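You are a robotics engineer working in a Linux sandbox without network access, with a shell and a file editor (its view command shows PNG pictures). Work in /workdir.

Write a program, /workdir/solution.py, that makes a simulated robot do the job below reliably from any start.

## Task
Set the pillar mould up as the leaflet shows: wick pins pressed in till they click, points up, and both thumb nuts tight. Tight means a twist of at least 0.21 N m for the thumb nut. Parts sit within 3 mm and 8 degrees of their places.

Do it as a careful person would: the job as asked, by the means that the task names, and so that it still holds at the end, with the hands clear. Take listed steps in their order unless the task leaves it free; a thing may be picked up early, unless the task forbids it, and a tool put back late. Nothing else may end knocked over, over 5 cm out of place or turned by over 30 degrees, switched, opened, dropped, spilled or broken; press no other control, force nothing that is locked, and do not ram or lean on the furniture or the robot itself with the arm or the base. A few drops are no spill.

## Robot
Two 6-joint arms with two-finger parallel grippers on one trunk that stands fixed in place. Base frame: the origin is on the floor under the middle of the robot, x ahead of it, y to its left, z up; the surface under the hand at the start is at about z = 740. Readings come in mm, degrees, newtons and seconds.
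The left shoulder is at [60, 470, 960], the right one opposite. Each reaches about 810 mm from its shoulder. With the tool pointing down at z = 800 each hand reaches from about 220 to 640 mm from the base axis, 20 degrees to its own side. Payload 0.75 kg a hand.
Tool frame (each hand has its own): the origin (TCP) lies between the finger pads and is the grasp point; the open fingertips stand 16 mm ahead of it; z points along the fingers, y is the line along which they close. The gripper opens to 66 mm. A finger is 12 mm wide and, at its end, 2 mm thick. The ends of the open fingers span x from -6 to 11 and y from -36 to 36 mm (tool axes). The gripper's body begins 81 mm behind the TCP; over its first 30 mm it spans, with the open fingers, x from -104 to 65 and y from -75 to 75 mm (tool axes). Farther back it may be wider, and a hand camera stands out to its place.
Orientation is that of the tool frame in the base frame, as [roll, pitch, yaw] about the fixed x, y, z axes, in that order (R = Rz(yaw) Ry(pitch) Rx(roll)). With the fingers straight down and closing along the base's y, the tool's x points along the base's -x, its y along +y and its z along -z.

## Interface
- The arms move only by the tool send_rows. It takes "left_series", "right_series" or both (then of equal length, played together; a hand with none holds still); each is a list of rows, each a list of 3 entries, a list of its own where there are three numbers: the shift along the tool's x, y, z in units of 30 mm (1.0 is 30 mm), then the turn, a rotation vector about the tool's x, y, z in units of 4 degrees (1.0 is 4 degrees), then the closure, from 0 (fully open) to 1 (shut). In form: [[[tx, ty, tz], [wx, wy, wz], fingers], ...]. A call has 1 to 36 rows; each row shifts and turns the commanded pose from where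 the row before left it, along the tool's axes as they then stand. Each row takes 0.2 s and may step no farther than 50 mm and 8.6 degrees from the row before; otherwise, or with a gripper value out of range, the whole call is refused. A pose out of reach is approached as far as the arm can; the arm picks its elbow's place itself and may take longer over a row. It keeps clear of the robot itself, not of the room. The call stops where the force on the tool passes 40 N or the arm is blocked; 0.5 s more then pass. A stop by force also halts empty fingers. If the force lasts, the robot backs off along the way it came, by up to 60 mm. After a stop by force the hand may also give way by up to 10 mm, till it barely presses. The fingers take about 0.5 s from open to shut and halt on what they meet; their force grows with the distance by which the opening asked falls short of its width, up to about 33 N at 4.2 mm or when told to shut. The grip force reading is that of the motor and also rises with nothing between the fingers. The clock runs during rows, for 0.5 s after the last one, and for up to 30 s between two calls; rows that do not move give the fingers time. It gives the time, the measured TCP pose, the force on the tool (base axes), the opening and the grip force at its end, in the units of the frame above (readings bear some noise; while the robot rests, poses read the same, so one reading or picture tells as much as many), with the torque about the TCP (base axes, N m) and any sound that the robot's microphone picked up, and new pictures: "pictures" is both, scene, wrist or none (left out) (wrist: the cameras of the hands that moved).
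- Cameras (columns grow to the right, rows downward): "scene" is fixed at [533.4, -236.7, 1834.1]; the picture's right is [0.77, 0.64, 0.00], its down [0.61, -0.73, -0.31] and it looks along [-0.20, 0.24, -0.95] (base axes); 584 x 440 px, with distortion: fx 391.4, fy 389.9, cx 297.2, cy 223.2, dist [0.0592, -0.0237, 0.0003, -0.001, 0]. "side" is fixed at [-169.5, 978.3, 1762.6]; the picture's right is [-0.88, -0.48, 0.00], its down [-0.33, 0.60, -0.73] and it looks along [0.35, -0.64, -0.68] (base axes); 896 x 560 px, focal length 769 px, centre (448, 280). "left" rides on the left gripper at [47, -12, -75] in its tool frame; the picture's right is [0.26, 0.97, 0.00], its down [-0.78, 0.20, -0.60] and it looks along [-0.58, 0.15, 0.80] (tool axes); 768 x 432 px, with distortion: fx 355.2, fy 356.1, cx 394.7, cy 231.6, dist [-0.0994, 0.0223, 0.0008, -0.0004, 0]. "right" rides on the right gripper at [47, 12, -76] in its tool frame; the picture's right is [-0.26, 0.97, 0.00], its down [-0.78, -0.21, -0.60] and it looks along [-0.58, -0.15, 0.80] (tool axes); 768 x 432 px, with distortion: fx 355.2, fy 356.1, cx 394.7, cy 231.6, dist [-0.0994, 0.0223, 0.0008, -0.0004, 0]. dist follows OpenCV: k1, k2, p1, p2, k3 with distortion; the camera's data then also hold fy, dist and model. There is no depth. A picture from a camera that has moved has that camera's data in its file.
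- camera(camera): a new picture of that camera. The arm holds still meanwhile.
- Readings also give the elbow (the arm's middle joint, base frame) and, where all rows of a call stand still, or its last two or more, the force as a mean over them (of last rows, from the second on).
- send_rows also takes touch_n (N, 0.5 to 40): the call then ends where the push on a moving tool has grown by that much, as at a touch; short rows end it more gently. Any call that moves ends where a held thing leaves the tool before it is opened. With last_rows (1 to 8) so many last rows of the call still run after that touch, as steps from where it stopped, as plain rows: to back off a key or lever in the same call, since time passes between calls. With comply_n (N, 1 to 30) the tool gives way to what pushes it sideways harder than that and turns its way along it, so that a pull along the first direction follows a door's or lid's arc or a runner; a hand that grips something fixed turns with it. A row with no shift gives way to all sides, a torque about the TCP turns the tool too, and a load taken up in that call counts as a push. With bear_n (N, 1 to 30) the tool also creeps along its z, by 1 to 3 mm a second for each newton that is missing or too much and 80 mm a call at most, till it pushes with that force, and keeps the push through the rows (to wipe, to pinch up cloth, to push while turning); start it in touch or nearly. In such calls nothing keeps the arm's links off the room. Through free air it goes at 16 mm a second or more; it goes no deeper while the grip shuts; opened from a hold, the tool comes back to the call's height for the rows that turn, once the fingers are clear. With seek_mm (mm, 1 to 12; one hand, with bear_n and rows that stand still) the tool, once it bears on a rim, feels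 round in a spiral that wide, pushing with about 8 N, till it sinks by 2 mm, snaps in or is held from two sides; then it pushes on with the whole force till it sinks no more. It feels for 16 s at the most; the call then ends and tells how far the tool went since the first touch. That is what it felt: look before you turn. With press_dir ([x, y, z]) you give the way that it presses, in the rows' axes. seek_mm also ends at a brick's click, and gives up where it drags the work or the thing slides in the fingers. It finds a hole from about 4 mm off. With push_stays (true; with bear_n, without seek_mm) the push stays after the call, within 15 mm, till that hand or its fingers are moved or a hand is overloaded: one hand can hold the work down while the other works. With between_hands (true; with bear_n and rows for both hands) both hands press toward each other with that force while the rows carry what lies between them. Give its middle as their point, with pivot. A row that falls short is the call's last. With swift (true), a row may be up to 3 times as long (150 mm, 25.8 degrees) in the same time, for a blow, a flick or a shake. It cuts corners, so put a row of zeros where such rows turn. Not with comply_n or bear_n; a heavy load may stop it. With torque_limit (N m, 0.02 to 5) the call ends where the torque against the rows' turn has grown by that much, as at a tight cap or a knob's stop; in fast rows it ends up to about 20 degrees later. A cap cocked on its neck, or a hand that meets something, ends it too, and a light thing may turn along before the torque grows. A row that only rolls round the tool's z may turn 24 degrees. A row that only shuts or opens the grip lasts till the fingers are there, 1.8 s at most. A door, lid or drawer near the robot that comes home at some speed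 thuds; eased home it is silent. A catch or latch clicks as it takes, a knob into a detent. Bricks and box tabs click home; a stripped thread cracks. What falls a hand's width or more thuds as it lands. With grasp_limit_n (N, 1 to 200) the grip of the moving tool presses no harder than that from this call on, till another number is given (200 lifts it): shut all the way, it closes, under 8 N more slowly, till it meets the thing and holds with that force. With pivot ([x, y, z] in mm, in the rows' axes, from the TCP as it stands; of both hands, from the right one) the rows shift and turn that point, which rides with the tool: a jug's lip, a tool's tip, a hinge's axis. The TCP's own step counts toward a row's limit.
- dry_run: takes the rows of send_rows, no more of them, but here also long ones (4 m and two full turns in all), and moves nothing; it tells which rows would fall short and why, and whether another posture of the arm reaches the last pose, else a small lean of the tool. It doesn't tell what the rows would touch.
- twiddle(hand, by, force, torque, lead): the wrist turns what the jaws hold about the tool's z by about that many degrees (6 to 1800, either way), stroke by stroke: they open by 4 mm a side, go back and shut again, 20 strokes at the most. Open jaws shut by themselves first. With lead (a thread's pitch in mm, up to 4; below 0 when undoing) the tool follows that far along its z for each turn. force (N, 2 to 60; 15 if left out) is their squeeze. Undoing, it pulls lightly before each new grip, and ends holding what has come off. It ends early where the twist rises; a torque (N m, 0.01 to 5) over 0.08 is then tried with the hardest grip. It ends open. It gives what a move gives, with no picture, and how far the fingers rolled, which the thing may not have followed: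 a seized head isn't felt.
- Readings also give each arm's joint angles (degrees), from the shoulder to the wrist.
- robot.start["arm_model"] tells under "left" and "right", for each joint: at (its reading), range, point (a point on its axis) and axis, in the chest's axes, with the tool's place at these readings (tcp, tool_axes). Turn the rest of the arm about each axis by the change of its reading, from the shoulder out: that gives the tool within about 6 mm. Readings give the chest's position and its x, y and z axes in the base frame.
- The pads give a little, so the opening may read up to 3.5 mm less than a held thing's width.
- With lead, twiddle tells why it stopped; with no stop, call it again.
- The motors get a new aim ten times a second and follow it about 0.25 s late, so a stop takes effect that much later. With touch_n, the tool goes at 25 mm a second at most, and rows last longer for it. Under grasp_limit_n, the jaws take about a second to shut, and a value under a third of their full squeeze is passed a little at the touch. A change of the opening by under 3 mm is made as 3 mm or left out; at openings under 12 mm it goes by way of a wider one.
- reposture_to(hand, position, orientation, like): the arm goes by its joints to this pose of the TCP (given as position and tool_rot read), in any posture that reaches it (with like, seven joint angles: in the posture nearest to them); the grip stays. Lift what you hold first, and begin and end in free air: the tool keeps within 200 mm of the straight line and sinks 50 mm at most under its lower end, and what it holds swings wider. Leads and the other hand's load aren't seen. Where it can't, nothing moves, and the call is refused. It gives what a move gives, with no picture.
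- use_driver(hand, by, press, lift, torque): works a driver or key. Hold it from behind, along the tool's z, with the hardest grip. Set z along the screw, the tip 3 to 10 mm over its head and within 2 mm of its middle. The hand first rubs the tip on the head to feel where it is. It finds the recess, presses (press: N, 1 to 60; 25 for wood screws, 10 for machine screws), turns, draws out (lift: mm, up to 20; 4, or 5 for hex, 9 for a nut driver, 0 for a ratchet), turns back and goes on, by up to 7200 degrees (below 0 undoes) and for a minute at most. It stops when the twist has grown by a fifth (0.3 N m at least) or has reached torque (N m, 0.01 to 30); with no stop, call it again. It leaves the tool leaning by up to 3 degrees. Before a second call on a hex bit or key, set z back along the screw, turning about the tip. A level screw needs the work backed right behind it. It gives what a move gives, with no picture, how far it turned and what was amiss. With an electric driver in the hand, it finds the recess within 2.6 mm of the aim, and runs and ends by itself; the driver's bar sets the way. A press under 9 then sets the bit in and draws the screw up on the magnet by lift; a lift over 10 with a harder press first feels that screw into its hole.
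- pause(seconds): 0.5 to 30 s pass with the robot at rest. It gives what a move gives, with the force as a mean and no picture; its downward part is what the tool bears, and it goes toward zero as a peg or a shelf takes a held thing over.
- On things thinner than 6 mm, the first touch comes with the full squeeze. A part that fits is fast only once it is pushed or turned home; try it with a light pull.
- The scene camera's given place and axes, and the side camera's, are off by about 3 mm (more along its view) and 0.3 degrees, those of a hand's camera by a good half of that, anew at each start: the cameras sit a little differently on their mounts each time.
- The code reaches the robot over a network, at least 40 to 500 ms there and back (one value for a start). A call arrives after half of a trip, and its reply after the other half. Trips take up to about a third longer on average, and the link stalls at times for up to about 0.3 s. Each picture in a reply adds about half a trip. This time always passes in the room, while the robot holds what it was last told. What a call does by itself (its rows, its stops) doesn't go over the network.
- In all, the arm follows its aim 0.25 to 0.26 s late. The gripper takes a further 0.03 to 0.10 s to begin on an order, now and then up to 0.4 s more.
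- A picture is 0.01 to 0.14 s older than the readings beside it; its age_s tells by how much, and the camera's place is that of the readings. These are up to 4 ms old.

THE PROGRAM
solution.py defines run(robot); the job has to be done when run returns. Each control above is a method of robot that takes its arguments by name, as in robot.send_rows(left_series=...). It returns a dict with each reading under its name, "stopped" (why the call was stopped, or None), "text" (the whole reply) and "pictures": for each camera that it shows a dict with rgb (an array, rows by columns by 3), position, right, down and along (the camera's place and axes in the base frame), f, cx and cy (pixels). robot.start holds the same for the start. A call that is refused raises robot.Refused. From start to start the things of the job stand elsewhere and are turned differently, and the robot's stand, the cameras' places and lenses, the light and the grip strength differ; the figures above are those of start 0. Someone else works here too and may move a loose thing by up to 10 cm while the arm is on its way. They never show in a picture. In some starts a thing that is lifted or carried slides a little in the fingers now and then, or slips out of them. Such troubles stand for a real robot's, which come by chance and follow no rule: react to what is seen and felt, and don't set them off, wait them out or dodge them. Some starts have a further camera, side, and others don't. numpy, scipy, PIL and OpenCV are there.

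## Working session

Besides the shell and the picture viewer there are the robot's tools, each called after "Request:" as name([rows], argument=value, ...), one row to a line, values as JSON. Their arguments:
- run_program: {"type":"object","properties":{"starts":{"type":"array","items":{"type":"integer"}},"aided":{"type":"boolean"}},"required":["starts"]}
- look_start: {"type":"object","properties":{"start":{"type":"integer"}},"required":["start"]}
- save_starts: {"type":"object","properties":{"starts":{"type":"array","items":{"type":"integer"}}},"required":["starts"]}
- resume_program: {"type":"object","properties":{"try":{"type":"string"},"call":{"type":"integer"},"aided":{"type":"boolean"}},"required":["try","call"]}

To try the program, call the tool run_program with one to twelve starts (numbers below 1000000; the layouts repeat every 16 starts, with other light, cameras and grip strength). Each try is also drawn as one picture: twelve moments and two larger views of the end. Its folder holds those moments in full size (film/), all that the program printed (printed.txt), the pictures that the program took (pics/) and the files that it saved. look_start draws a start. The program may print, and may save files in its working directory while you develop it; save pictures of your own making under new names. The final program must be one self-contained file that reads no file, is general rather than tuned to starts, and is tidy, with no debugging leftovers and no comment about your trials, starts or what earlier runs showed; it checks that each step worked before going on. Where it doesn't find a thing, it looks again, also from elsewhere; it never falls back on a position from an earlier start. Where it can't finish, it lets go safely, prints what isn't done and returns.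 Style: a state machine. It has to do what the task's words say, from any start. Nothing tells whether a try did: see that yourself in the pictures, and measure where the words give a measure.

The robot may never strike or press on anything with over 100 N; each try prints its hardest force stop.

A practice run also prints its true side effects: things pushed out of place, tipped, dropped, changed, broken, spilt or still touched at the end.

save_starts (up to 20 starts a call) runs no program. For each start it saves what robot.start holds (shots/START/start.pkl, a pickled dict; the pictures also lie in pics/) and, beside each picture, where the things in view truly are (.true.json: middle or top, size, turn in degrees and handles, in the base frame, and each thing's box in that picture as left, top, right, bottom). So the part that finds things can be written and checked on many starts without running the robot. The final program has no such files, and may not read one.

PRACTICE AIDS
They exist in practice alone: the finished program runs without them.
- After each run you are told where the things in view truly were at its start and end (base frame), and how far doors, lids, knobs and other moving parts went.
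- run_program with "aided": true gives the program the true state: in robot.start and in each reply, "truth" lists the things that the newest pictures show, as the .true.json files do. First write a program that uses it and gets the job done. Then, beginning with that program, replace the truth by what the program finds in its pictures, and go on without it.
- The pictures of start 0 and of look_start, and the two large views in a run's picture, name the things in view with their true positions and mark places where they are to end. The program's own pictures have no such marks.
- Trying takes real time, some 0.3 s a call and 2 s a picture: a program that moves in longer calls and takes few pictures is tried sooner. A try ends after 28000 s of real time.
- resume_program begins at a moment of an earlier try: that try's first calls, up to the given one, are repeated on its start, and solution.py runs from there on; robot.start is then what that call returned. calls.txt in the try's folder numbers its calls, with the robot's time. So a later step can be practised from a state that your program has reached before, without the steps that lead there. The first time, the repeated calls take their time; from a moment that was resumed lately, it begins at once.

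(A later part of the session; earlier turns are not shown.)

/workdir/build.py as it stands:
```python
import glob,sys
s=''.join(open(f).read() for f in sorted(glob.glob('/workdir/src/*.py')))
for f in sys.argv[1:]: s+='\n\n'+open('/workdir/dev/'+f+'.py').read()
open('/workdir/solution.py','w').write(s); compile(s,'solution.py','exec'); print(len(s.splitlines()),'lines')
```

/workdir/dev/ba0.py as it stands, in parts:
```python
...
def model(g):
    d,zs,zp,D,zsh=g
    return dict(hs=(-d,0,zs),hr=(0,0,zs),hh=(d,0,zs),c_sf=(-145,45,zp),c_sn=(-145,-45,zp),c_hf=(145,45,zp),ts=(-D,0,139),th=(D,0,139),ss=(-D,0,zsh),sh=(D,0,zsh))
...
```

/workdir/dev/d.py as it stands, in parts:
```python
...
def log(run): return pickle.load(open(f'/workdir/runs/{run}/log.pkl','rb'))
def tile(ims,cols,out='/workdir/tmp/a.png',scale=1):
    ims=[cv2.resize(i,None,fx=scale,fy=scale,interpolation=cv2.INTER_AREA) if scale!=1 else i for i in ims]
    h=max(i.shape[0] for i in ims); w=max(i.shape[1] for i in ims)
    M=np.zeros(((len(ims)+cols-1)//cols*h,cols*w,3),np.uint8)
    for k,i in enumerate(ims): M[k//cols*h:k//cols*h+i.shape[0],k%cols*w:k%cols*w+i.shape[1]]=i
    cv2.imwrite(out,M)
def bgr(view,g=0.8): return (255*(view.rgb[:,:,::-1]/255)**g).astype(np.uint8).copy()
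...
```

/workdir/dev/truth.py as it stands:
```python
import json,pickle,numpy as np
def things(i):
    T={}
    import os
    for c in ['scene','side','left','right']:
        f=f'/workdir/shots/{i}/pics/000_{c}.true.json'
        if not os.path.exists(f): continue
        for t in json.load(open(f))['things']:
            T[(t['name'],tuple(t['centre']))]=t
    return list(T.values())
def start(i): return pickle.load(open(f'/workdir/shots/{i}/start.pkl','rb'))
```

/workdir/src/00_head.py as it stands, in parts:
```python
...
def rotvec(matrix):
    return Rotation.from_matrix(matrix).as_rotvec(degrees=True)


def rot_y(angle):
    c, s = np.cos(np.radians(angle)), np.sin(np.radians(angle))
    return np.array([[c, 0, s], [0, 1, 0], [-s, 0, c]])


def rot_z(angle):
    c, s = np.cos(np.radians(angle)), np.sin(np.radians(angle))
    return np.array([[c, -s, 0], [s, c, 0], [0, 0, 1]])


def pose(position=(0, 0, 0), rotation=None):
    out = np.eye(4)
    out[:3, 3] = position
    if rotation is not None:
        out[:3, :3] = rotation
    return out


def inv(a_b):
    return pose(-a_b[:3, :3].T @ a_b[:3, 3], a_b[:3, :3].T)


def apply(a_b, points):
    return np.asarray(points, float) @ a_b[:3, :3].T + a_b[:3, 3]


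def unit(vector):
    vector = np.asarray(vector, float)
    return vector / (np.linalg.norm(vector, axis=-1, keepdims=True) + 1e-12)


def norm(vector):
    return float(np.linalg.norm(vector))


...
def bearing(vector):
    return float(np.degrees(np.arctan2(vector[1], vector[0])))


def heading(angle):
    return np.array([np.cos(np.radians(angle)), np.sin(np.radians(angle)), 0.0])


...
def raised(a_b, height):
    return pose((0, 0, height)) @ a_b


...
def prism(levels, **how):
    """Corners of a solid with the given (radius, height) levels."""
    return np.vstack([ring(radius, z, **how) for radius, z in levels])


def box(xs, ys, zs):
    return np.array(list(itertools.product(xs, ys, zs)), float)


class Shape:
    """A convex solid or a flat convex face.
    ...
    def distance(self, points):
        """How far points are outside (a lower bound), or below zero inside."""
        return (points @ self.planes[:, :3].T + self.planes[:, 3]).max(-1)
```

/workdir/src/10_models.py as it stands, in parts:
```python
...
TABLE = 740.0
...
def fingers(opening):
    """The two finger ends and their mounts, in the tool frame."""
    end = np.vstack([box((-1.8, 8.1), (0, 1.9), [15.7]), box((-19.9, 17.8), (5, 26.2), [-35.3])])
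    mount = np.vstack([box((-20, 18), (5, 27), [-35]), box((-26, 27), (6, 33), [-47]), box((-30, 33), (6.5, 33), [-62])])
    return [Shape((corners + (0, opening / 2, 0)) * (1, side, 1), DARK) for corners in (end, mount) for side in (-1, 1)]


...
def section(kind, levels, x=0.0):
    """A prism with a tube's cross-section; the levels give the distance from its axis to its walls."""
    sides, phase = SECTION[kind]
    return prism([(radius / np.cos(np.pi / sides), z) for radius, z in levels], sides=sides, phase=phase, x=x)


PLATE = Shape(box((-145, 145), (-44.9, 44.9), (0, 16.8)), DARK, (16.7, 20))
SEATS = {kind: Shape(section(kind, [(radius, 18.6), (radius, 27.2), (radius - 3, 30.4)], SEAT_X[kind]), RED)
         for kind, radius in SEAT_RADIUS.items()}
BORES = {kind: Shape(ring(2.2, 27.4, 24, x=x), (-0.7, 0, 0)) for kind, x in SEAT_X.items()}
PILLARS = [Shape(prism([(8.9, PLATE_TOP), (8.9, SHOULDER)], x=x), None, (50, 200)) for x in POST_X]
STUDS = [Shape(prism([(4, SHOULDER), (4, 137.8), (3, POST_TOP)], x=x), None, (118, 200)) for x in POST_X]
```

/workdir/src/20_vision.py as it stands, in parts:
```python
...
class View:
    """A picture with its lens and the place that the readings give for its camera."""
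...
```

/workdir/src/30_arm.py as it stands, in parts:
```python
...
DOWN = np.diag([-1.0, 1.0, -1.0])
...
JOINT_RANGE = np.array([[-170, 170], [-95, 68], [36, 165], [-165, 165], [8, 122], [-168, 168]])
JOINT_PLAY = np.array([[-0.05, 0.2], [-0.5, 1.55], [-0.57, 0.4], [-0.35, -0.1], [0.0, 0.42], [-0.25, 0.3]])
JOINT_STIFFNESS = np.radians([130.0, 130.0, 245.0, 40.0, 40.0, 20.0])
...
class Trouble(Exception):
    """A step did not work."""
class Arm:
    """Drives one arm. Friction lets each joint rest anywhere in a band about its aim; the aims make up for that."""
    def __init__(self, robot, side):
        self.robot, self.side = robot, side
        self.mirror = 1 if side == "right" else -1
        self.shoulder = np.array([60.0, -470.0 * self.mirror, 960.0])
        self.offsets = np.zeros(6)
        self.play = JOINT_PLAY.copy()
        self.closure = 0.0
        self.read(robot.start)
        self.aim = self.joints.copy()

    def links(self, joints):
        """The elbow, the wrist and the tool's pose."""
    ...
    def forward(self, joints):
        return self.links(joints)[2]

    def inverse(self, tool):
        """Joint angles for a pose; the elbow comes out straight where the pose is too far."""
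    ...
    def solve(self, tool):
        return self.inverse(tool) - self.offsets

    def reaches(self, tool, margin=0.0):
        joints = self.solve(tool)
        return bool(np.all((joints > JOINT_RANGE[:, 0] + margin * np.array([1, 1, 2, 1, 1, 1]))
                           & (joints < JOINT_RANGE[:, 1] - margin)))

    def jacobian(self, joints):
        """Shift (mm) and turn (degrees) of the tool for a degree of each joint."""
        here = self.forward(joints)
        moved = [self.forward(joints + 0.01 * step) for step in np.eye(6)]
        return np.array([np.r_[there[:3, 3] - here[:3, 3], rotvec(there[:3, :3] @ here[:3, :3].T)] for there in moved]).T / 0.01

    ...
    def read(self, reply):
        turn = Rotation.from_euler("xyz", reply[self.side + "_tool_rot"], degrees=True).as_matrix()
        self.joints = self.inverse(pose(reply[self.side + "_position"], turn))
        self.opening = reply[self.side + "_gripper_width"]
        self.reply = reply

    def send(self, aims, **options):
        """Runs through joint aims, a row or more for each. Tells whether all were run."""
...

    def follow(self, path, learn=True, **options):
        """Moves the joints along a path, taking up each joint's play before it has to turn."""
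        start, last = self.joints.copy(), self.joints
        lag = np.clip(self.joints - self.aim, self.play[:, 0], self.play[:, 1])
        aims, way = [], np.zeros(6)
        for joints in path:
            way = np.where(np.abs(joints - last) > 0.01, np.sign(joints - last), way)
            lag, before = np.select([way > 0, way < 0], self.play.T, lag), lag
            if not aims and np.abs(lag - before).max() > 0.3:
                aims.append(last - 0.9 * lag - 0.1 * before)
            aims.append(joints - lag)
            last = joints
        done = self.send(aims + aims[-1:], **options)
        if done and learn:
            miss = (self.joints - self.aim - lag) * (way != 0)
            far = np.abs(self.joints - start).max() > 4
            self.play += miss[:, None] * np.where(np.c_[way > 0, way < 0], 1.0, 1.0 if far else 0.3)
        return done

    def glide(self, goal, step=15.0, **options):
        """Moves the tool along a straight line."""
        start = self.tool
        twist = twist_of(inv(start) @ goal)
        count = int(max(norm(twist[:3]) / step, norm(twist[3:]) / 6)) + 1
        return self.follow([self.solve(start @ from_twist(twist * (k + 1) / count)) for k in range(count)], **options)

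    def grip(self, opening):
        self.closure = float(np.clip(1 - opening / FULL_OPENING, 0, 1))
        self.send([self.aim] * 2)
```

View /workdir/tmp/a.png

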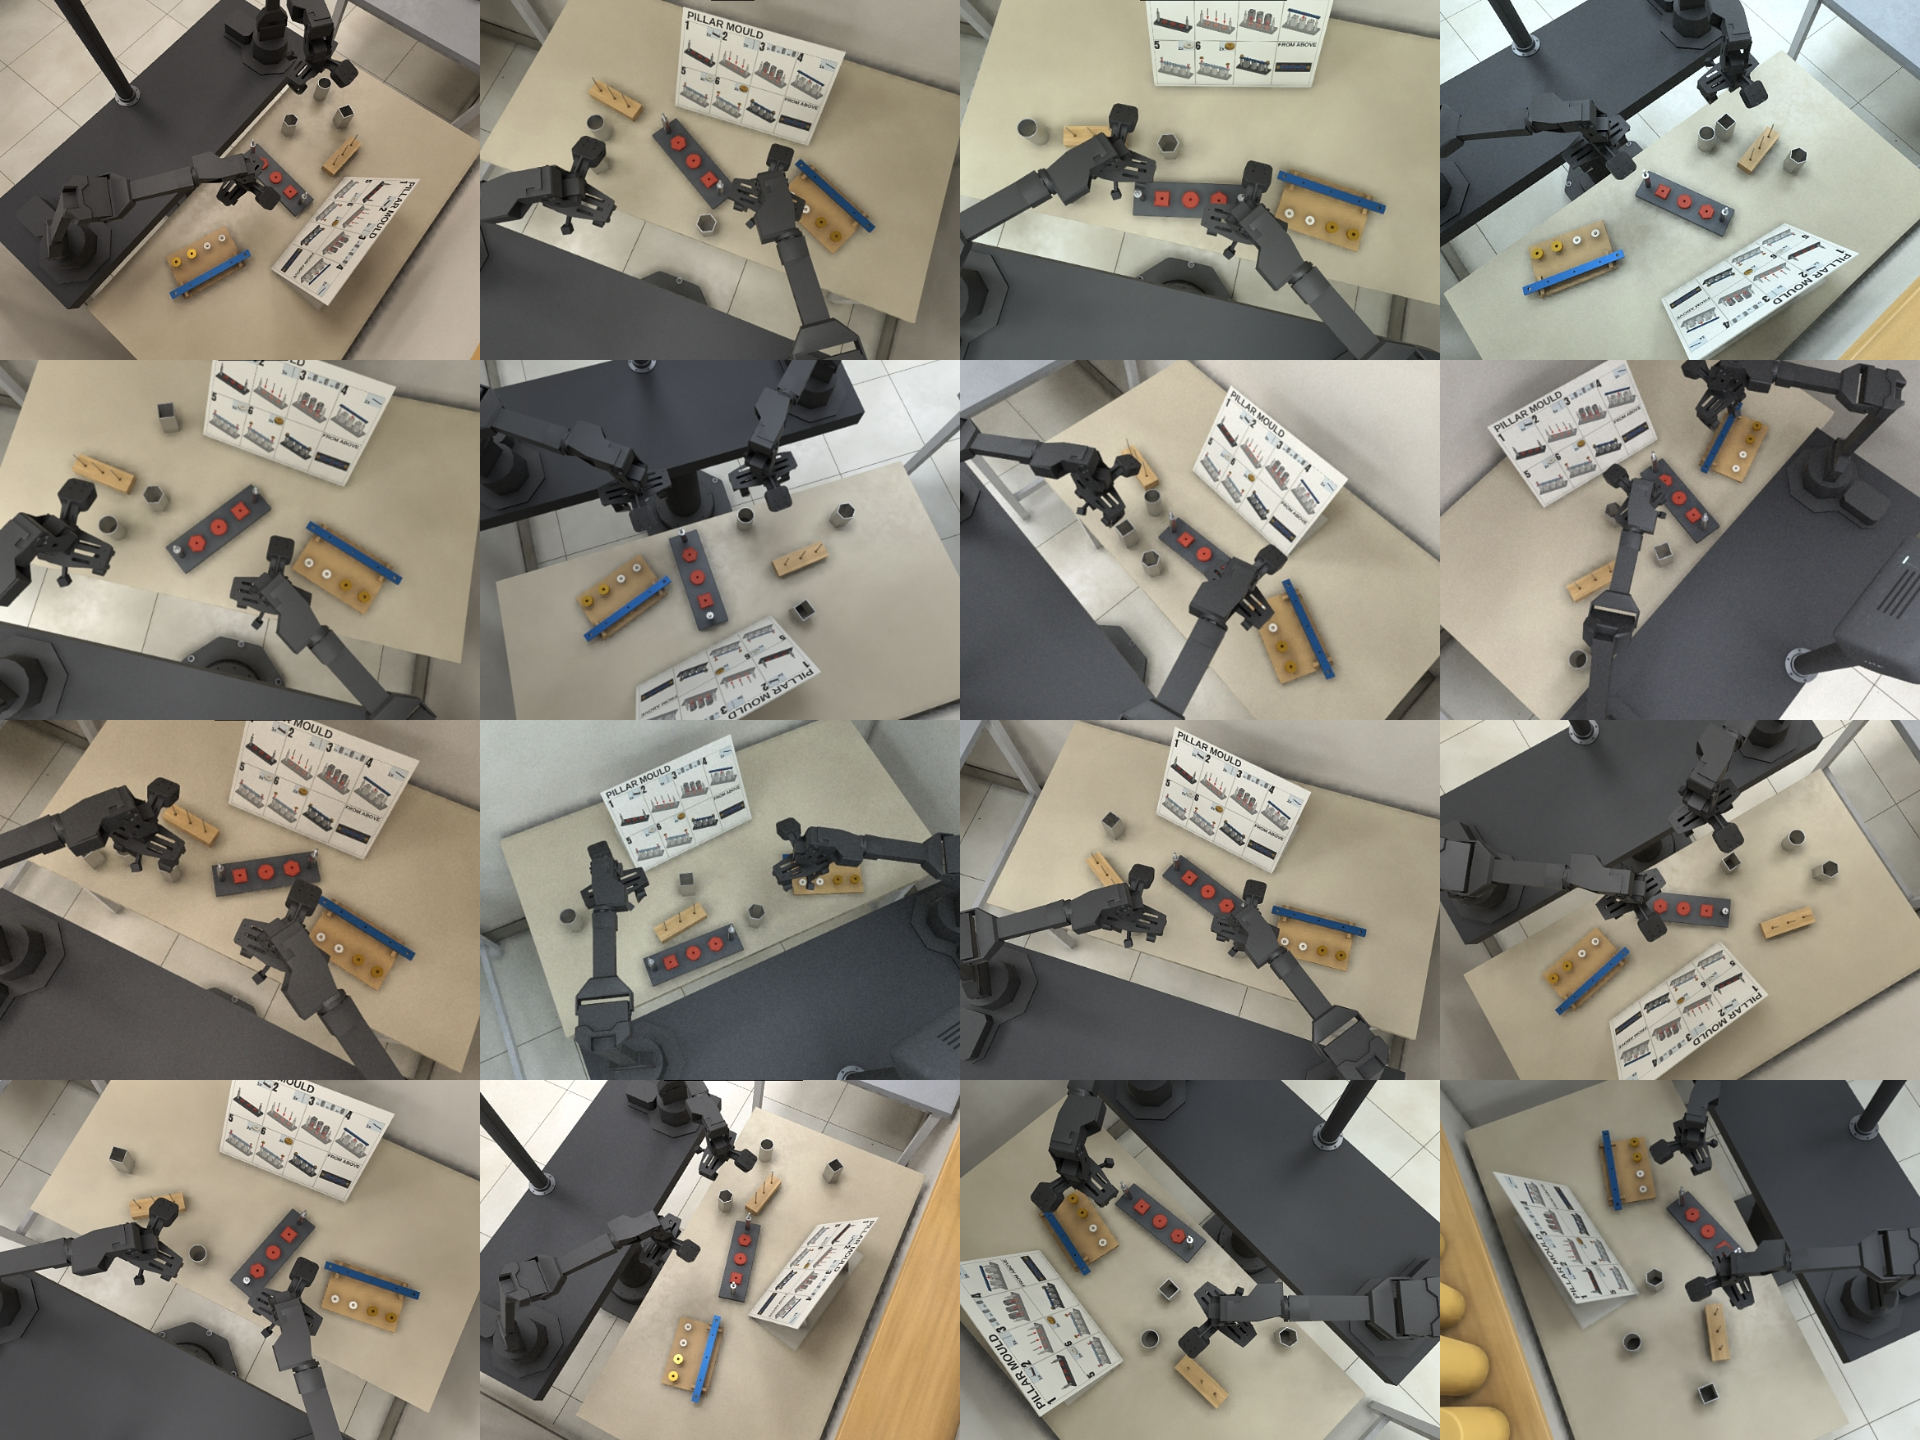

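```bash
cd /workdir && python3 - <<'EOF'
import re
s=open('src/30_arm.py').read()
s=s.replace("JOINT_PLAY = np.array([[-0.05, 0.2], [-0.5, 1.55], [-0.57, 0.4], [-0.35, -0.1], [0.0, 0.42], [-0.25, 0.3]])",
"JOINT_PLAY = np.array([0.3, 2.1, 0.8, 0.3, 0.3, 0.35])")
s=s.replace("""        self.play = JOINT_PLAY.copy()
        self.closure = 0.0
        self.read(robot.start)
        self.aim = self.joints.copy()
""","""        self.sag, self.play = np.array([0, 0.5, 0, 0, 0, 0]), JOINT_PLAY.copy()
        self.closure, self.load, self.hold = 0.0, None, None
        self.read(robot.start)
        self.aim = self.joints.copy()
        self.mount = inv(self.tool) @ View(robot.start["pictures"][side]).place
""")
a=s.index("    def follow("); b=s.index("    def glide(")
s=s[:a]+'''    def follow(self, path, learn=True, **options):
        """Moves the joints along a path, taking up each joint's play before it has to turn."""
        start = last = self.joints
        lean = np.clip(2 * (self.aim + self.sag - self.joints) / self.play, -0.6, 0.6)
        aims = []
        for joints in path:
            lean, before = np.where(np.abs(joints - last) > 0.01, np.sign(joints - last), lean), lean
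            if not aims and (np.abs(lean - before) * self.play).max() > 1:
                aims.append(last - self.sag + 0.4 * lean * self.play)
            aims.append(joints - self.sag + 0.5 * lean * self.play)
            last = joints
        done = self.send(aims + aims[-1:], **options)
        if done and learn:
            miss = (self.joints - last) * (np.abs(lean) == 1)
            if np.abs(last - start).max() > 4:
                self.sag += miss
            else:
                self.sag += 0.5 * miss
                self.play = np.clip(self.play - 0.4 * lean * miss, 0.5 * JOINT_PLAY, 1.7 * JOINT_PLAY)
        return done

    def nudge(self, goal, point=(0, 0, 0), slack=(0.3, 0.3, 1.0, 0.6, 0.6, 0.4)):
        """A small correction of the tool's point, by those joints that are worth the risk of moving them."""
        tool, slopes = self.tool, self.jacobian(self.joints + self.offsets)
        slopes[:3] += np.cross(np.radians(slopes[3:].T), tool[:3, :3] @ point).T
        slopes /= np.array(slack)[:, None]
        error = np.r_[apply(goal, point) - apply(tool, point), rotvec(goal[:3, :3] @ tool[:3, :3].T)] / slack
        lean = self.aim + self.sag - self.joints
        options = []
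        for used in itertools.product((0, 1), repeat=6):
            step = np.linalg.lstsq(slopes * used, error, rcond=None)[0] * used
            doubt = np.where(step * lean < 0, 0.05 + 0.06 * self.play, 0.04) * used
            options.append((norm(error - slopes @ step) ** 2 + norm(slopes * doubt) ** 2, step))
        return self.follow([self.joints + min(options[1:], key=lambda option: option[0])[1]])

'''+s[b:]
s+='''
    def look(self):
        """A picture of the hand's camera, with the camera's corrected place."""
        self.read(self.robot.camera(camera=self.side))
        view = View(self.reply["pictures"][self.side])
        view.place = self.tool @ self.mount
        return view
'''
open('src/30_arm.py','w').write(s)
s=open('src/10_models.py').read()
s+='''

GRIPPER = [Shape(box((-104, 65), (-75, 75), (-200, -81))), Shape(box((-35, 70), (-68, 68), (-81, -60)))]


class Model:
    """A kind of thing: the solids that it fills, the outlines that it is known by, and its period of symmetry."""

    def __init__(self, solids, marks, period=360.0):
        self.solids, self.marks, self.period = solids, marks, period
        points = np.vstack([np.linspace(a, b, int(norm(b - a) / 6) + 2)
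                            for solid in solids for a, b in solid.corners[solid.edges]])
        self.cloud = points[np.unique((points / 3).round(), axis=0, return_index=True)[1]]
        self.radius = np.linalg.norm(points, axis=1).max()


BASE = Model([PLATE, *SEATS.values(), *PILLARS, *STUDS], [*SEATS.values(), *BORES.values(), PLATE, *PILLARS, *STUDS])
TUBE_RADIUS = {"square": 21.5, "round": 24.5, "hexagonal": 23.5}
TUBES = {kind: Model([Shape(section(kind, [(radius, 0), (radius, 85)]))], []) for kind, radius in TUBE_RADIUS.items()}
BLOCK = Model([Shape(box((-80, 80), (-25, 25), (0, 34)))], [])
PIN = Model([Shape(prism([(2, 0), (2, 110)], sides=12))], [])
BOARD = Model([Shape(box((-110, 110), (-75, 75), (0, 27)))], [])
BAR = Model([Shape(box((-138, 138), (-11, 11), (0, 10)))], [])
WASHER = Model([Shape(prism([(11, 0), (11, 4)]))], [])
NUT = Model([Shape(prism([(15, 0), (15, 16)]))], [])
LEAFLET = Model([Shape(np.vstack([box((-210, 210), (-97, 97), [0]), box((-210, 210), (70, 97), [265])]))], [])
'''
open('src/10_models.py','w').write(s)
EOF
cat > src/40_room.py <<'EOF'


# ---------------------------------------------------------------- the things on the table, and ways between them

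class Thing:
    def __init__(self, name, model, place):
        self.name, self.model, self.place = name, model, place

    @property
    def position(self):
        return self.place[:3, 3]


def gap(a_b, solids_a, cloud_b, solids_b):
    """Distance between two groups of solids, with b's edges given as points."""
    cloud, corners = apply(a_b, cloud_b), apply(inv(a_b), np.vstack([solid.corners for solid in solids_a]))
    return min([solid.distance(cloud).min() for solid in solids_a] + [solid.distance(corners).min() for solid in solids_b])


def pointing(yaw, tilt=0.0):
    """Tool axes: the fingers point down, and by tilt towards the heading yaw, away from the camera's side."""
    return rot_z(yaw) @ rot_y(-tilt) @ DOWN


class Room:
    """What is known about the things, and moves of an arm that keep clear of them."""

    def __init__(self):
        self.things = []

    def clearance(self, arm, tool, jaws, ignore=(), load=None):
        """Distance of the forearm, the gripper and a load (model, pose in the tool) from everything else."""
        elbow, wrist, _ = arm.links(arm.inverse(tool))
        forearm = np.linspace(elbow, wrist, 5)
        groups = [(tool, jaws + GRIPPER, 260.0)]
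        if load:
            groups.append((tool @ load[1], load[0].solids, load[0].radius + 30))
        least = 100.0
        for place, solids, radius in groups:
            least = min(least, *(apply(place, solid.corners)[:, 2].min() - TABLE for solid in solids))
            for thing in self.things:
                if thing not in ignore and norm(thing.position - place[:3, 3]) < radius + thing.model.radius:
                    least = min(least, gap(inv(place) @ thing.place, solids, thing.model.cloud, thing.model.solids))
                    if thing.model is LEAFLET:
                        least = min(least, thing.model.solids[0].distance(apply(inv(thing.place), forearm)).min() - 45)
        return least

    def routes(self, arm, goal):
        """Ever wider ways to goal, as lists of joint angles."""
        def above(tool, height, back):
            inward = unit((arm.shoulder - tool[:3, 3]) * (1, 1, 0))
            tool = pose(inward * back) @ raised(tool, max(height - tool[2, 3], 0))
            for _ in range(20):
                if arm.solve(tool)[2] < JOINT_RANGE[2, 0]:
                    tool = pose(inward * 8) @ tool
            return arm.solve(tool)

        yield [arm.joints, arm.solve(goal)]
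        low = min(arm.tool[2, 3], goal[2, 3])
        for back, height in itertools.product((0, 70, 140), np.arange(low + 30, max(1100, low + 40), 40)):
            yield [arm.joints, above(arm.tool, height, back), above(goal, height, back), arm.solve(goal)]

    def travel(self, arm, goal, margin=18.0):
        jaws, load = fingers(arm.opening), arm.load and (arm.load.model, arm.hold)
        ends = np.array([arm.tool[:3, 3], goal[:3, 3]])
        best, best_path = margin / 3, None
        for route in self.routes(arm, goal):
            path = np.vstack([np.linspace(a, b, int(np.abs((b - a) / (1.5, 1.5, 2, 3, 3, 3.5)).max()) + 2)[1:]
                              for a, b in zip(route, route[1:])])
            least = margin
            for joints in path[np.argsort(np.arange(len(path)) % 5, kind="stable")]:
                tool = arm.forward(joints + arm.offsets)
                allowance = max(0.0, margin - 0.3 * np.linalg.norm(ends - tool[:3, 3], axis=1).min())
                least = min(least, self.clearance(arm, tool, jaws, [arm.load], load) + allowance)
                if least <= best:
                    break
            if least > best:
                best, best_path = least, path
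            if best >= margin:
                break
        if best_path is None:
            raise Trouble("no clear way for the %s arm" % arm.side)
        if not arm.follow(list(best_path[::-1][::2][::-1])):
            raise Trouble("the %s arm was stopped on its way" % arm.side)

    def covers(self, view, arm=None, ignore=()):
        """Every solid that may hide something in this view, with its pose in the camera's frame."""
        cam_room = inv(view.place)
        found = [(cam_room @ thing.place, solid) for thing in self.things for solid in thing.model.solids
                 if thing not in ignore and not (arm and thing is arm.load)]
        if arm:
            found += [(inv(arm.mount), solid) for solid in fingers(arm.opening)]
            if arm.load and arm.load not in ignore:
                found += [(inv(arm.mount) @ arm.hold, solid) for solid in arm.load.model.solids]
        return found
EOF
cat > dev/x_truth.py <<'EOF'
import pickle
np.set_printoptions(suppress=True,linewidth=200,precision=2)
def true_place(t): return pose((t['centre'][0],t['centre'][1],t['foot_top_z'][0]),rot_z(t['yaw']))
def room_from_truth(truth):
    room=Room()
    M={'mould base':BASE,'bridge bar':BAR,'washer':WASHER,'wick pin':PIN,'thumb nut':NUT,'parts board':BOARD,'pin block':BLOCK,'leaflet':LEAFLET}
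    M.update({k+' mould tube':v for k,v in TUBES.items()})
    for t in truth: room.things.append(Thing(t['name'],M[t['name']],true_place(t)))
    return room
def park_pose(arm):
    az=-55*arm.mirror
    return pose(arm.shoulder+270*heading(az)+(0,0,90),pointing(az))
EOF
cat > dev/x_views.py <<'EOF'
def run(robot):
    L=[]
    arms=[Arm(robot,s) for s in ('left','right')]
    for A in arms:
        q=A.solve(raised(A.tool,60)); A.follow(list(np.linspace(A.joints,q,4)[1:])+list(np.linspace(q,A.solve(park_pose(A)),24)[1:]))
    r=robot.camera(camera='scene'); room=room_from_truth(r['truth']); print(len(room.things))
    L.append(dict(tag='scene',pic=r['pictures']['scene'],truth=r['truth']))
    def views(A,th,height,dists,n,ray):
        c=th.position+(0,0,height); az=bearing(c-A.shoulder); opts=[]
        for k,d in enumerate(np.arange(-100,101,10)):
            for tilt,dist in itertools.product(((-10,0,15,30,45) if k%2 else (10,25,45)),dists):
                R=pointing(az+d,tilt); cam=c-R@unit(ray*np.array([1,-A.mirror,1]))*dist; T=pose(cam-R@A.mount[:3,3],R)
                if A.reaches(T,3) and room.clearance(A,T,fingers(66))>30: opts.append(T); break
        for k in np.unique(np.linspace(0,len(opts)-1,n).round().astype(int)) if opts else []:
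            room.travel(A,opts[k],25); A.look()
            L.append(dict(tag=th.name,side=A.side,q=A.joints.copy(),mount=A.mount,pic=A.reply['pictures'][A.side],place=th.place))
    for A in arms:
        for th in room.things:
            if th.model is BASE: views(A,th,30,(290,340,400),6,np.array([-.45,.12,.85]))
            elif A.side=='left' and 'tube' in th.name: views(A,th,60,(190,230,300),3,np.array([-.4,.1,.9]))
            elif A.side=='left' and th.model is BLOCK: views(A,th,70,(210,250,300),5,np.array([-.45,.12,.85]))
            elif A.side=='right' and th.model in (BOARD,): views(A,th,20,(260,300),4,np.array([-.45,.12,.85]))
            elif A.side=='right' and th.model in (BAR,WASHER,NUT): views(A,th,5,(160,180,200),2,np.array([-.45,.12,.85]))
        room.travel(A,park_pose(A))
    pickle.dump(L,open('log.pkl','wb'))
EOF
python3 build.py x_truth x_views
```

```text
667 lines
```

Request:
run_program(starts=[3,10], aided=true)

```text
start 3: the program crashed; ended at 21 s after 5 calls; force stops 0; side effects: none; picture: runs/011_start3/film.png
truly, at the start (base frame, mm): mould base middle [503.0, 67.0, 809.0], turned 24.0 degrees; square mould tube middle [401.0, 316.0, 782.0], turned -86.0 degrees; round mould tube middle [394.0, 245.0, 782.0], turned 160.0 degrees; hexagonal mould tube middle [621.0, 403.0, 782.0], turned 159.0 degrees; bridge bar middle [469.0, -293.0, 771.0], turned -109.0 degrees; washer middle [414.0, -189.0, 764.0], turned -109.0 degrees; washer middle [397.0, -241.0, 764.0], turned -109.0 degrees; wick pin middle [508.0, 403.0, 803.0], turned -78.0 degrees; wick pin middle [519.0, 355.0, 803.0], turned -78.0 degrees; wick pin middle [529.0, 306.0, 803.0], turned -78.0 degrees; thumb nut middle [380.0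, -292.0, 770.0], turned -109.0 degrees; thumb nut middle [362.0, -343.0, 770.0], turned -109.0 degrees; pin block middle [520.0, 356.0, 757.0], turned -78.0 degrees; parts board middle [426.0, -279.0, 753.0], turned -109.0 degrees
truly, at the end (base frame, mm): mould base middle [503.0, 67.0, 809.0], turned 24.0 degrees; square mould tube middle [401.0, 316.0, 782.0], turned -86.0 degrees; round mould tube middle [394.0, 245.0, 782.0], turned 160.0 degrees; hexagonal mould tube middle [621.0, 403.0, 782.0], turned 159.0 degrees; bridge bar middle [469.0, -293.0, 771.0], turned -109.0 degrees; washer middle [414.0, -189.0, 764.0], turned -109.0 degrees; washer middle [397.0, -241.0, 764.0], turned -109.0 degrees; wick pin middle [508.0, 403.0, 803.0], turned -78.0 degrees; wick pin middle [519.0, 355.0, 803.0], turned -78.0 degrees; wick pin middle [529.0, 306.0, 803.0], turned -78.0 degrees; thumb nut middle [380.0, -292.0, 770.0], turned -109.0 degrees; thumb nut middle [362.0, -343.0, 770.0], turned -109.0 degrees; pin block middle [520.0, 356.0, 757.0], turned -78.0 degrees; leaflet middle [802.0, 34.0, 873.0], turned -99.0 degrees
12
Traceback (most recent call last):
  File "solution.py", line 661, in run
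    if th.model is BASE: views(A,th,30,(290,340,400),6,np.array([-.45,.12,.85]))
                         ~~~~~^^^^^^^^^^^^^^^^^^^^^^^^^^^^^^^^^^^^^^^^^^^^^^^^^^
  File "solution.py", line 657, in views
    room.travel(A,opts[k],25); A.look()
                               ~~~~~~^^
  File "solution.py", line 528, in look
    self.read(self.robot.camera(camera=self.side))
    ~~~~~~~~~^^^^^^^^^^^^^^^^^^^^^^^^^^^^^^^^^^^^^
  File "solution.py", line 456, in read
    turn = Rotation.from_euler("xyz", reply[self.side + "_tool_rot"], degrees=True).as_matrix()
                                      ~~~~~^^^^^^^^^^^^^^^^^^^^^^^^^
KeyError: 'left_tool_rot'

start 10: the program crashed; ended at 19 s after 5 calls; force stops 0; side effects: none; picture: runs/011_start10/film.png
truly, at the start (base frame, mm): mould base middle [510.0, 24.0, 809.0], turned -111.0 degrees; square mould tube middle [621.0, 367.0, 782.0], turned 70.0 degrees; round mould tube middle [342.0, 195.0, 782.0], turned -104.0 degrees; hexagonal mould tube middle [371.0, -118.0, 782.0], turned 14.0 degrees; bridge bar middle [520.0, -312.0, 771.0], turned -87.0 degrees; washer middle [431.0, -235.0, 764.0], turned -87.0 degrees; washer middle [433.0, -289.0, 764.0], turned -87.0 degrees; wick pin middle [491.0, 371.0, 803.0], turned -124.0 degrees; wick pin middle [463.0, 329.0, 803.0], turned -124.0 degrees; wick pin middle [435.0, 288.0, 803.0], turned -124.0 degrees; thumb nut middle [436.0, -343.0, 770.0], turned -87.0 degrees; thumb nut middle [438.0, -397.0, 770.0], turned -87.0 degrees; parts board middle [475.0, -314.0, 753.0], turned -87.0 degrees; pin block middle [465.0, 329.0, 757.0], turned -124.0 degrees
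truly, at the end (base frame, mm): mould base middle [510.0, 24.0, 809.0], turned -111.0 degrees; square mould tube middle [621.0, 367.0, 782.0], turned 70.0 degrees; round mould tube middle [342.0, 195.0, 782.0], turned -104.0 degrees; hexagonal mould tube middle [371.0, -118.0, 782.0], turned 14.0 degrees; bridge bar middle [520.0, -312.0, 771.0], turned -87.0 degrees; washer middle [431.0, -235.0, 764.0], turned -87.0 degrees; washer middle [433.0, -289.0, 764.0], turned -87.0 degrees; wick pin middle [491.0, 371.0, 803.0], turned -124.0 degrees; wick pin middle [463.0, 329.0, 803.0], turned -124.0 degrees; wick pin middle [435.0, 288.0, 803.0], turned -124.0 degrees; thumb nut middle [436.0, -343.0, 770.0], turned -87.0 degrees; thumb nut middle [438.0, -397.0, 770.0], turned -87.0 degrees; pin block middle [465.0, 329.0, 757.0], turned -124.0 degrees; leaflet middle [772.0, 42.0, 873.0], turned -102.0 degrees
12
Traceback (most recent call last):
  File "solution.py", line 661, in run
    if th.model is BASE: views(A,th,30,(290,340,400),6,np.array([-.45,.12,.85]))
                         ~~~~~^^^^^^^^^^^^^^^^^^^^^^^^^^^^^^^^^^^^^^^^^^^^^^^^^^
  File "solution.py", line 657, in views
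    room.travel(A,opts[k],25); A.look()
                               ~~~~~~^^
  File "solution.py", line 528, in look
    self.read(self.robot.camera(camera=self.side))
    ~~~~~~~~~^^^^^^^^^^^^^^^^^^^^^^^^^^^^^^^^^^^^^
  File "solution.py", line 456, in read
    turn = Rotation.from_euler("xyz", reply[self.side + "_tool_rot"], degrees=True).as_matrix()
                                      ~~~~~^^^^^^^^^^^^^^^^^^^^^^^^^
KeyError: 'left_tool_rot'
```

```bash
cd /workdir && python3 - <<'EOF'
s=open('src/30_arm.py').read()
s=s.replace("""        self.read(self.robot.camera(camera=self.side))
        view = View(self.reply["pictures"][self.side])
""","""        view = View(self.robot.camera(camera=self.side)["pictures"][self.side])
""")
open('src/30_arm.py','w').write(s)
s=open('dev/x_views.py').read()
s=s.replace("; A.look()","").replace("A.reply['pictures'][A.side]","robot.camera(camera=A.side)['pictures'][A.side]")
open('dev/x_views.py','w').write(s)
import sys; sys.path.insert(0,'dev')
from truth import *
for i in range(16):
    print(i,{(tuple(t['centre'][:2]),t['yaw']) for t in things(i)+things(i+16) if t['name']=='leaflet'},end='; ')
EOF
cat > dev/x_park.py <<'EOF'
def run(robot):
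    arms=[Arm(robot,s) for s in ('left','right')]
    T=list(robot.start['truth'])
    for A in arms:
        q=A.solve(raised(A.tool,60)); A.follow(list(np.linspace(A.joints,q,4)[1:])+list(np.linspace(q,A.solve(park_pose(A)),24)[1:]))
    r=robot.camera(camera='scene'); T+=r['truth']; P=dict(r['pictures'])
    try: r=robot.camera(camera='side'); T+=r['truth']; P.update(r['pictures'])
    except robot.Refused as e: print(e)
    if not any(t['name']=='leaflet' for t in T):
        A.follow(list(np.linspace(A.joints,A.solve(pose((380,-300,1100),pointing(30,35))),24)[1:])); T+=robot.camera(camera='right')['truth']
    pickle.dump(dict(pics=P,truth=list({(t['name'],tuple(t['centre'])):t for t in T}.values())),open('log.pkl','wb'))
EOF
python3 build.py x_truth x_park
```

```text
0 {((657.0, 67.0), -91.0)}; 1 {((794.0, -77.0), -87.0)}; 2 set(); 3 set(); 4 set(); 5 set(); 6 set(); 7 {((702.0, -116.0), -105.0)}; 8 set(); 9 set(); 10 {((772.0, 42.0), -102.0)}; 11 {((660.0, -171.0), -85.0)}; 12 set(); 13 set(); 14 {((746.0, -153.0), -94.0)}; 15 {((747.0, -9.0), -80.0)}; 652 lines
```

```bash
cd /workdir && python3 - <<'EOF'
s=open('dev/x_truth.py').read()
s=s.replace("    return room\n","""    if not any(t.model is LEAFLET for t in room.things): room.things.append(Thing('leaflet',LEAFLET,pose((775,room.things[0].position[1],740),rot_z(-100))))
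    return room
""")
open('dev/x_truth.py','w').write(s)
EOF
python3 build.py x_truth x_views
```

```text
667 lines
```

Request:
run_program(starts=[3,10], aided=true)

```text
start 3: the program ran to its end; ended at 204 s after 68 calls; force stops 0; side effects: none; picture: runs/012_start3/film.png
truly, at the start (base frame, mm): mould base middle [503.0, 67.0, 809.0], turned 24.0 degrees; square mould tube middle [401.0, 316.0, 782.0], turned -86.0 degrees; round mould tube middle [394.0, 245.0, 782.0], turned 160.0 degrees; hexagonal mould tube middle [621.0, 403.0, 782.0], turned 159.0 degrees; bridge bar middle [469.0, -293.0, 771.0], turned -109.0 degrees; washer middle [414.0, -189.0, 764.0], turned -109.0 degrees; washer middle [397.0, -241.0, 764.0], turned -109.0 degrees; wick pin middle [508.0, 403.0, 803.0], turned -78.0 degrees; wick pin middle [519.0, 355.0, 803.0], turned -78.0 degrees; wick pin middle [529.0, 306.0, 803.0], turned -78.0 degrees; thumb nut middle [380.0, -292.0, 770.0], turned -109.0 degrees; thumb nut middle [362.0, -343.0, 770.0], turned -109.0 degrees; pin block middle [520.0, 356.0, 757.0], turned -78.0 degrees; parts board middle [426.0, -279.0, 753.0], turned -109.0 degrees
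truly, at the end (base frame, mm): mould base middle [503.0, 67.0, 809.0], turned 24.0 degrees; square mould tube middle [401.0, 316.0, 782.0], turned -86.0 degrees; round mould tube middle [394.0, 245.0, 782.0], turned 160.0 degrees; hexagonal mould tube middle [621.0, 403.0, 782.0], turned 159.0 degrees; bridge bar middle [469.0, -293.0, 771.0], turned -109.0 degrees; washer middle [414.0, -189.0, 764.0], turned -109.0 degrees; washer middle [397.0, -241.0, 764.0], turned -109.0 degrees; wick pin middle [508.0, 403.0, 803.0], turned -78.0 degrees; wick pin middle [519.0, 355.0, 803.0], turned -78.0 degrees; wick pin middle [529.0, 306.0, 803.0], turned -78.0 degrees; thumb nut middle [380.0, -292.0, 770.0], turned -109.0 degrees; thumb nut middle [362.0, -343.0, 770.0], turned -109.0 degrees
13

start 10: the program ran to its end; ended at 199 s after 70 calls; force stops 0; side effects: none; picture: runs/012_start10/film.png
truly, at the start (base frame, mm): mould base middle [510.0, 24.0, 809.0], turned -111.0 degrees; square mould tube middle [621.0, 367.0, 782.0], turned 70.0 degrees; round mould tube middle [342.0, 195.0, 782.0], turned -104.0 degrees; hexagonal mould tube middle [371.0, -118.0, 782.0], turned 14.0 degrees; bridge bar middle [520.0, -312.0, 771.0], turned -87.0 degrees; washer middle [431.0, -235.0, 764.0], turned -87.0 degrees; washer middle [433.0, -289.0, 764.0], turned -87.0 degrees; wick pin middle [491.0, 371.0, 803.0], turned -124.0 degrees; wick pin middle [463.0, 329.0, 803.0], turned -124.0 degrees; wick pin middle [435.0, 288.0, 803.0], turned -124.0 degrees; thumb nut middle [436.0, -343.0, 770.0], turned -87.0 degrees; thumb nut middle [438.0, -397.0, 770.0], turned -87.0 degrees; parts board middle [475.0, -314.0, 753.0],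 turned -87.0 degrees; pin block middle [465.0, 329.0, 757.0], turned -124.0 degrees
truly, at the end (base frame, mm): mould base middle [510.0, 24.0, 809.0], turned -111.0 degrees; square mould tube middle [621.0, 367.0, 782.0], turned 70.0 degrees; round mould tube middle [342.0, 195.0, 782.0], turned -104.0 degrees; hexagonal mould tube middle [371.0, -118.0, 782.0], turned 14.0 degrees; bridge bar middle [520.0, -312.0, 771.0], turned -87.0 degrees; washer middle [431.0, -235.0, 764.0], turned -87.0 degrees; washer middle [433.0, -289.0, 764.0], turned -87.0 degrees; wick pin middle [491.0, 371.0, 803.0], turned -124.0 degrees; wick pin middle [463.0, 329.0, 803.0], turned -124.0 degrees; wick pin middle [435.0, 288.0, 803.0], turned -124.0 degrees; thumb nut middle [436.0, -343.0, 770.0], turned -87.0 degrees; thumb nut middle [438.0, -397.0, 770.0], turned -87.0 degrees
13
```

```bash
cd /workdir/dev && cat > t.py <<'EOF'
from d import *
L=log('012_start3')
print([(i,l['tag'][:6]) for i,l in enumerate(L)])
tile([bgr(View(L[i]['pic']))[::-1,::-1] for i in (0,7,11,14,17,19,21,23,25,29,32,33)],3,scale=0.85)
EOF
python3 t.py
```

```text
[(0, 'scene'), (1, 'mould '), (2, 'mould '), (3, 'mould '), (4, 'mould '), (5, 'mould '), (6, 'mould '), (7, 'square'), (8, 'square'), (9, 'square'), (10, 'round '), (11, 'round '), (12, 'round '), (13, 'hexago'), (14, 'hexago'), (15, 'hexago'), (16, 'mould '), (17, 'mould '), (18, 'mould '), (19, 'mould '), (20, 'mould '), (21, 'mould '), (22, 'bridge'), (23, 'bridge'), (24, 'washer'), (25, 'washer'), (26, 'washer'), (27, 'washer'), (28, 'thumb '), (29, 'thumb '), (30, 'thumb '), (31, 'thumb ')]Traceback (most recent call last):
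  File "/workdir/dev/t.py", line 4, in <module>
    tile([bgr(View(L[i]['pic']))[::-1,::-1] for i in (0,7,11,14,17,19,21,23,25,29,32,33)],3,scale=0.85)
                   ~^^^
IndexError: list index out of range
```

View /workdir/tmp/a.png

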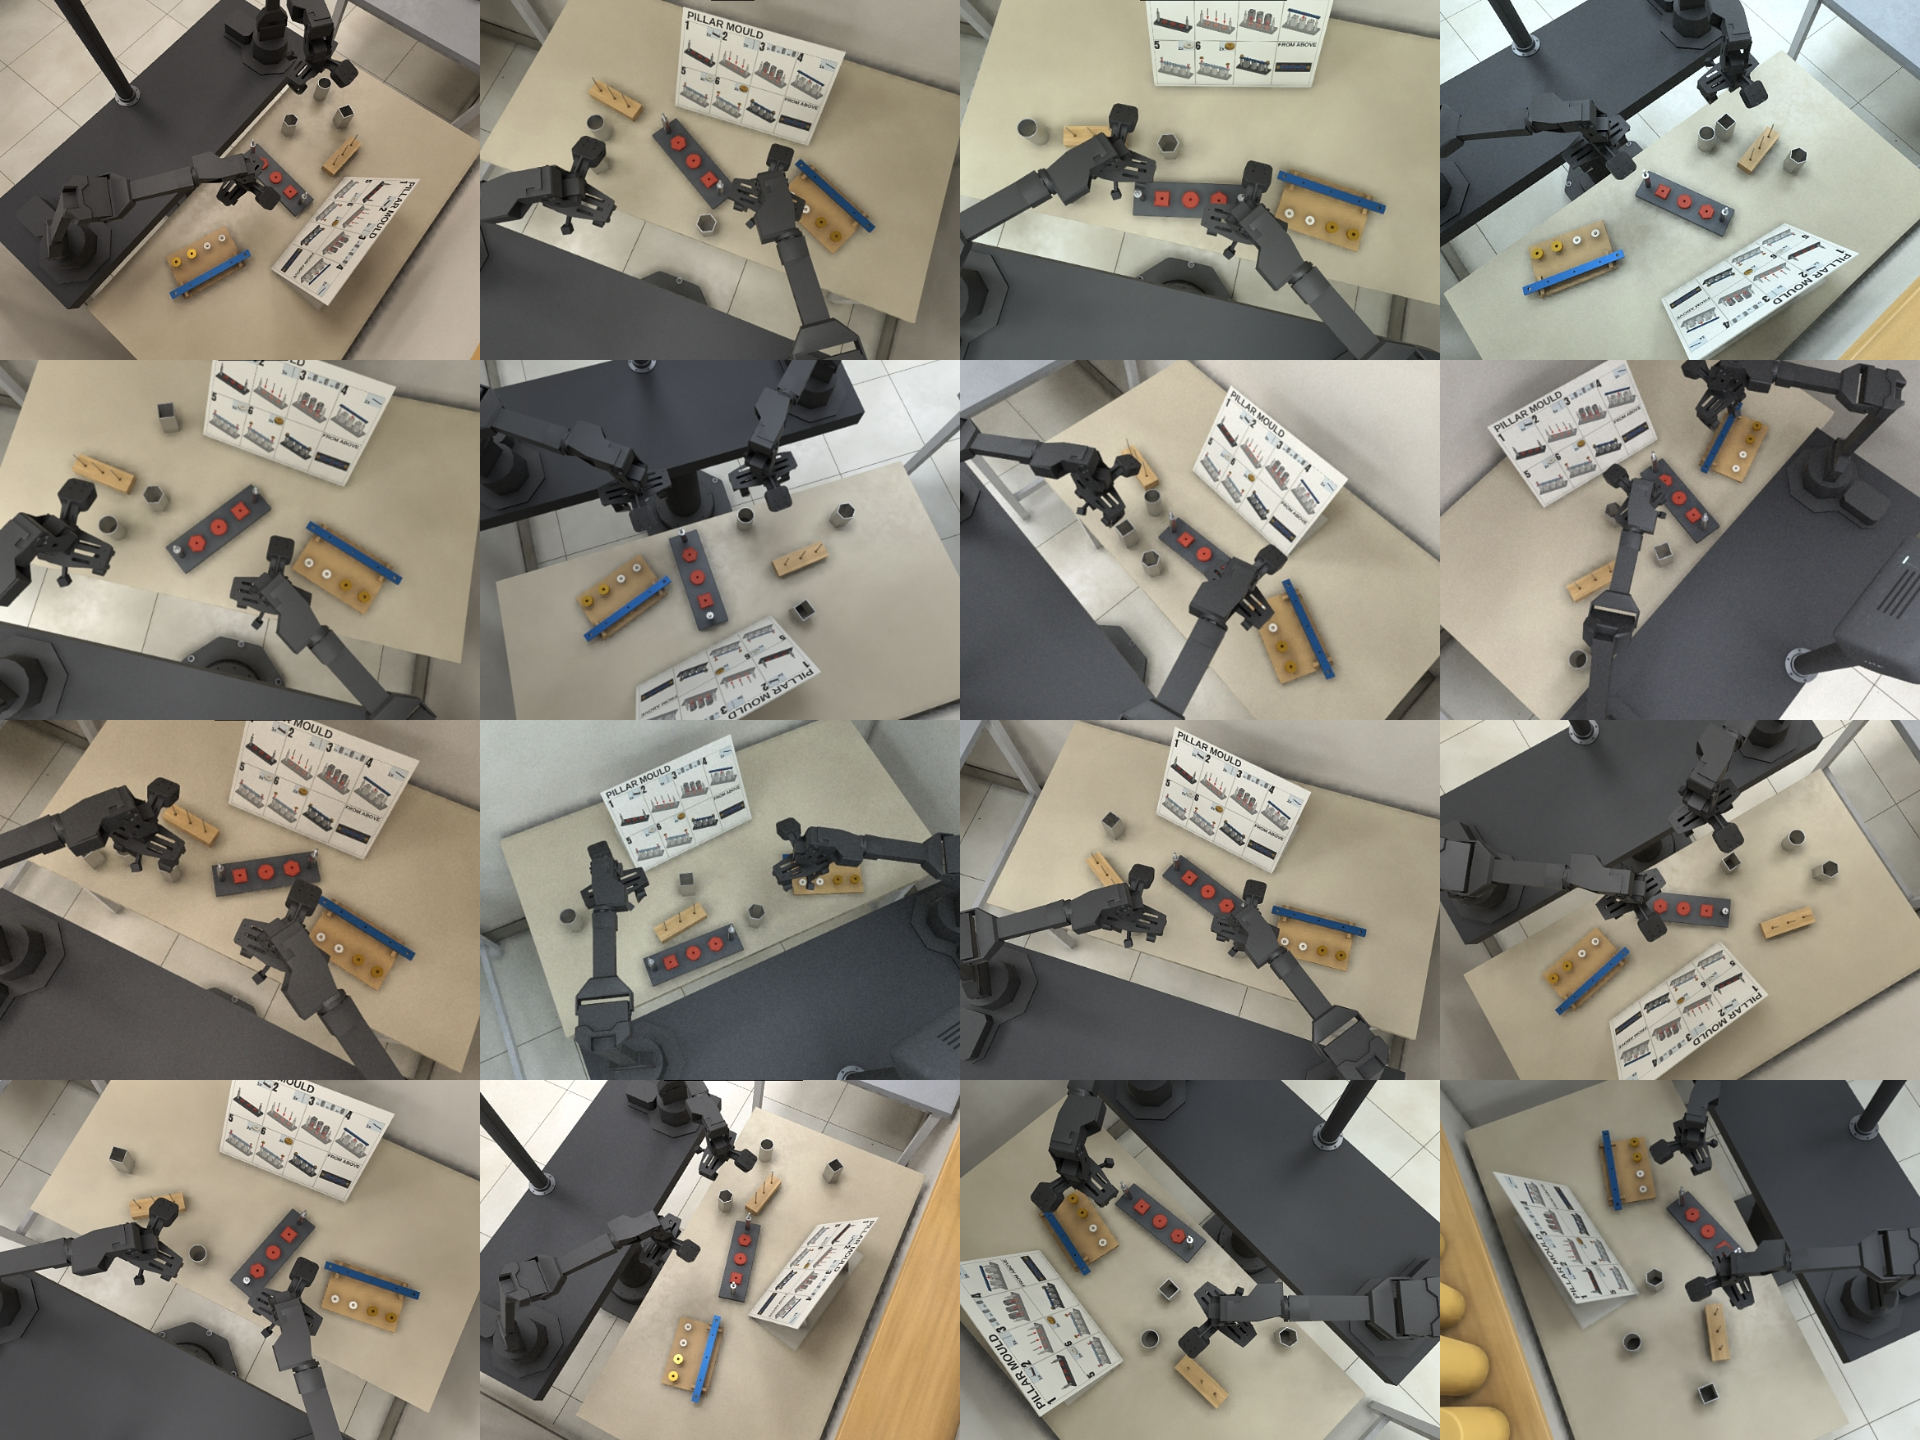

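```bash
cd /workdir/dev && rm -f ../tmp/a.png && sed -i 's/(0,7,11,14,17,19,21,23,25,29,32,33)/(0,7,11,14,15,22,23,25,29)/; s/^print.*//' t.py && python3 t.py
```

```text
(no output)
```

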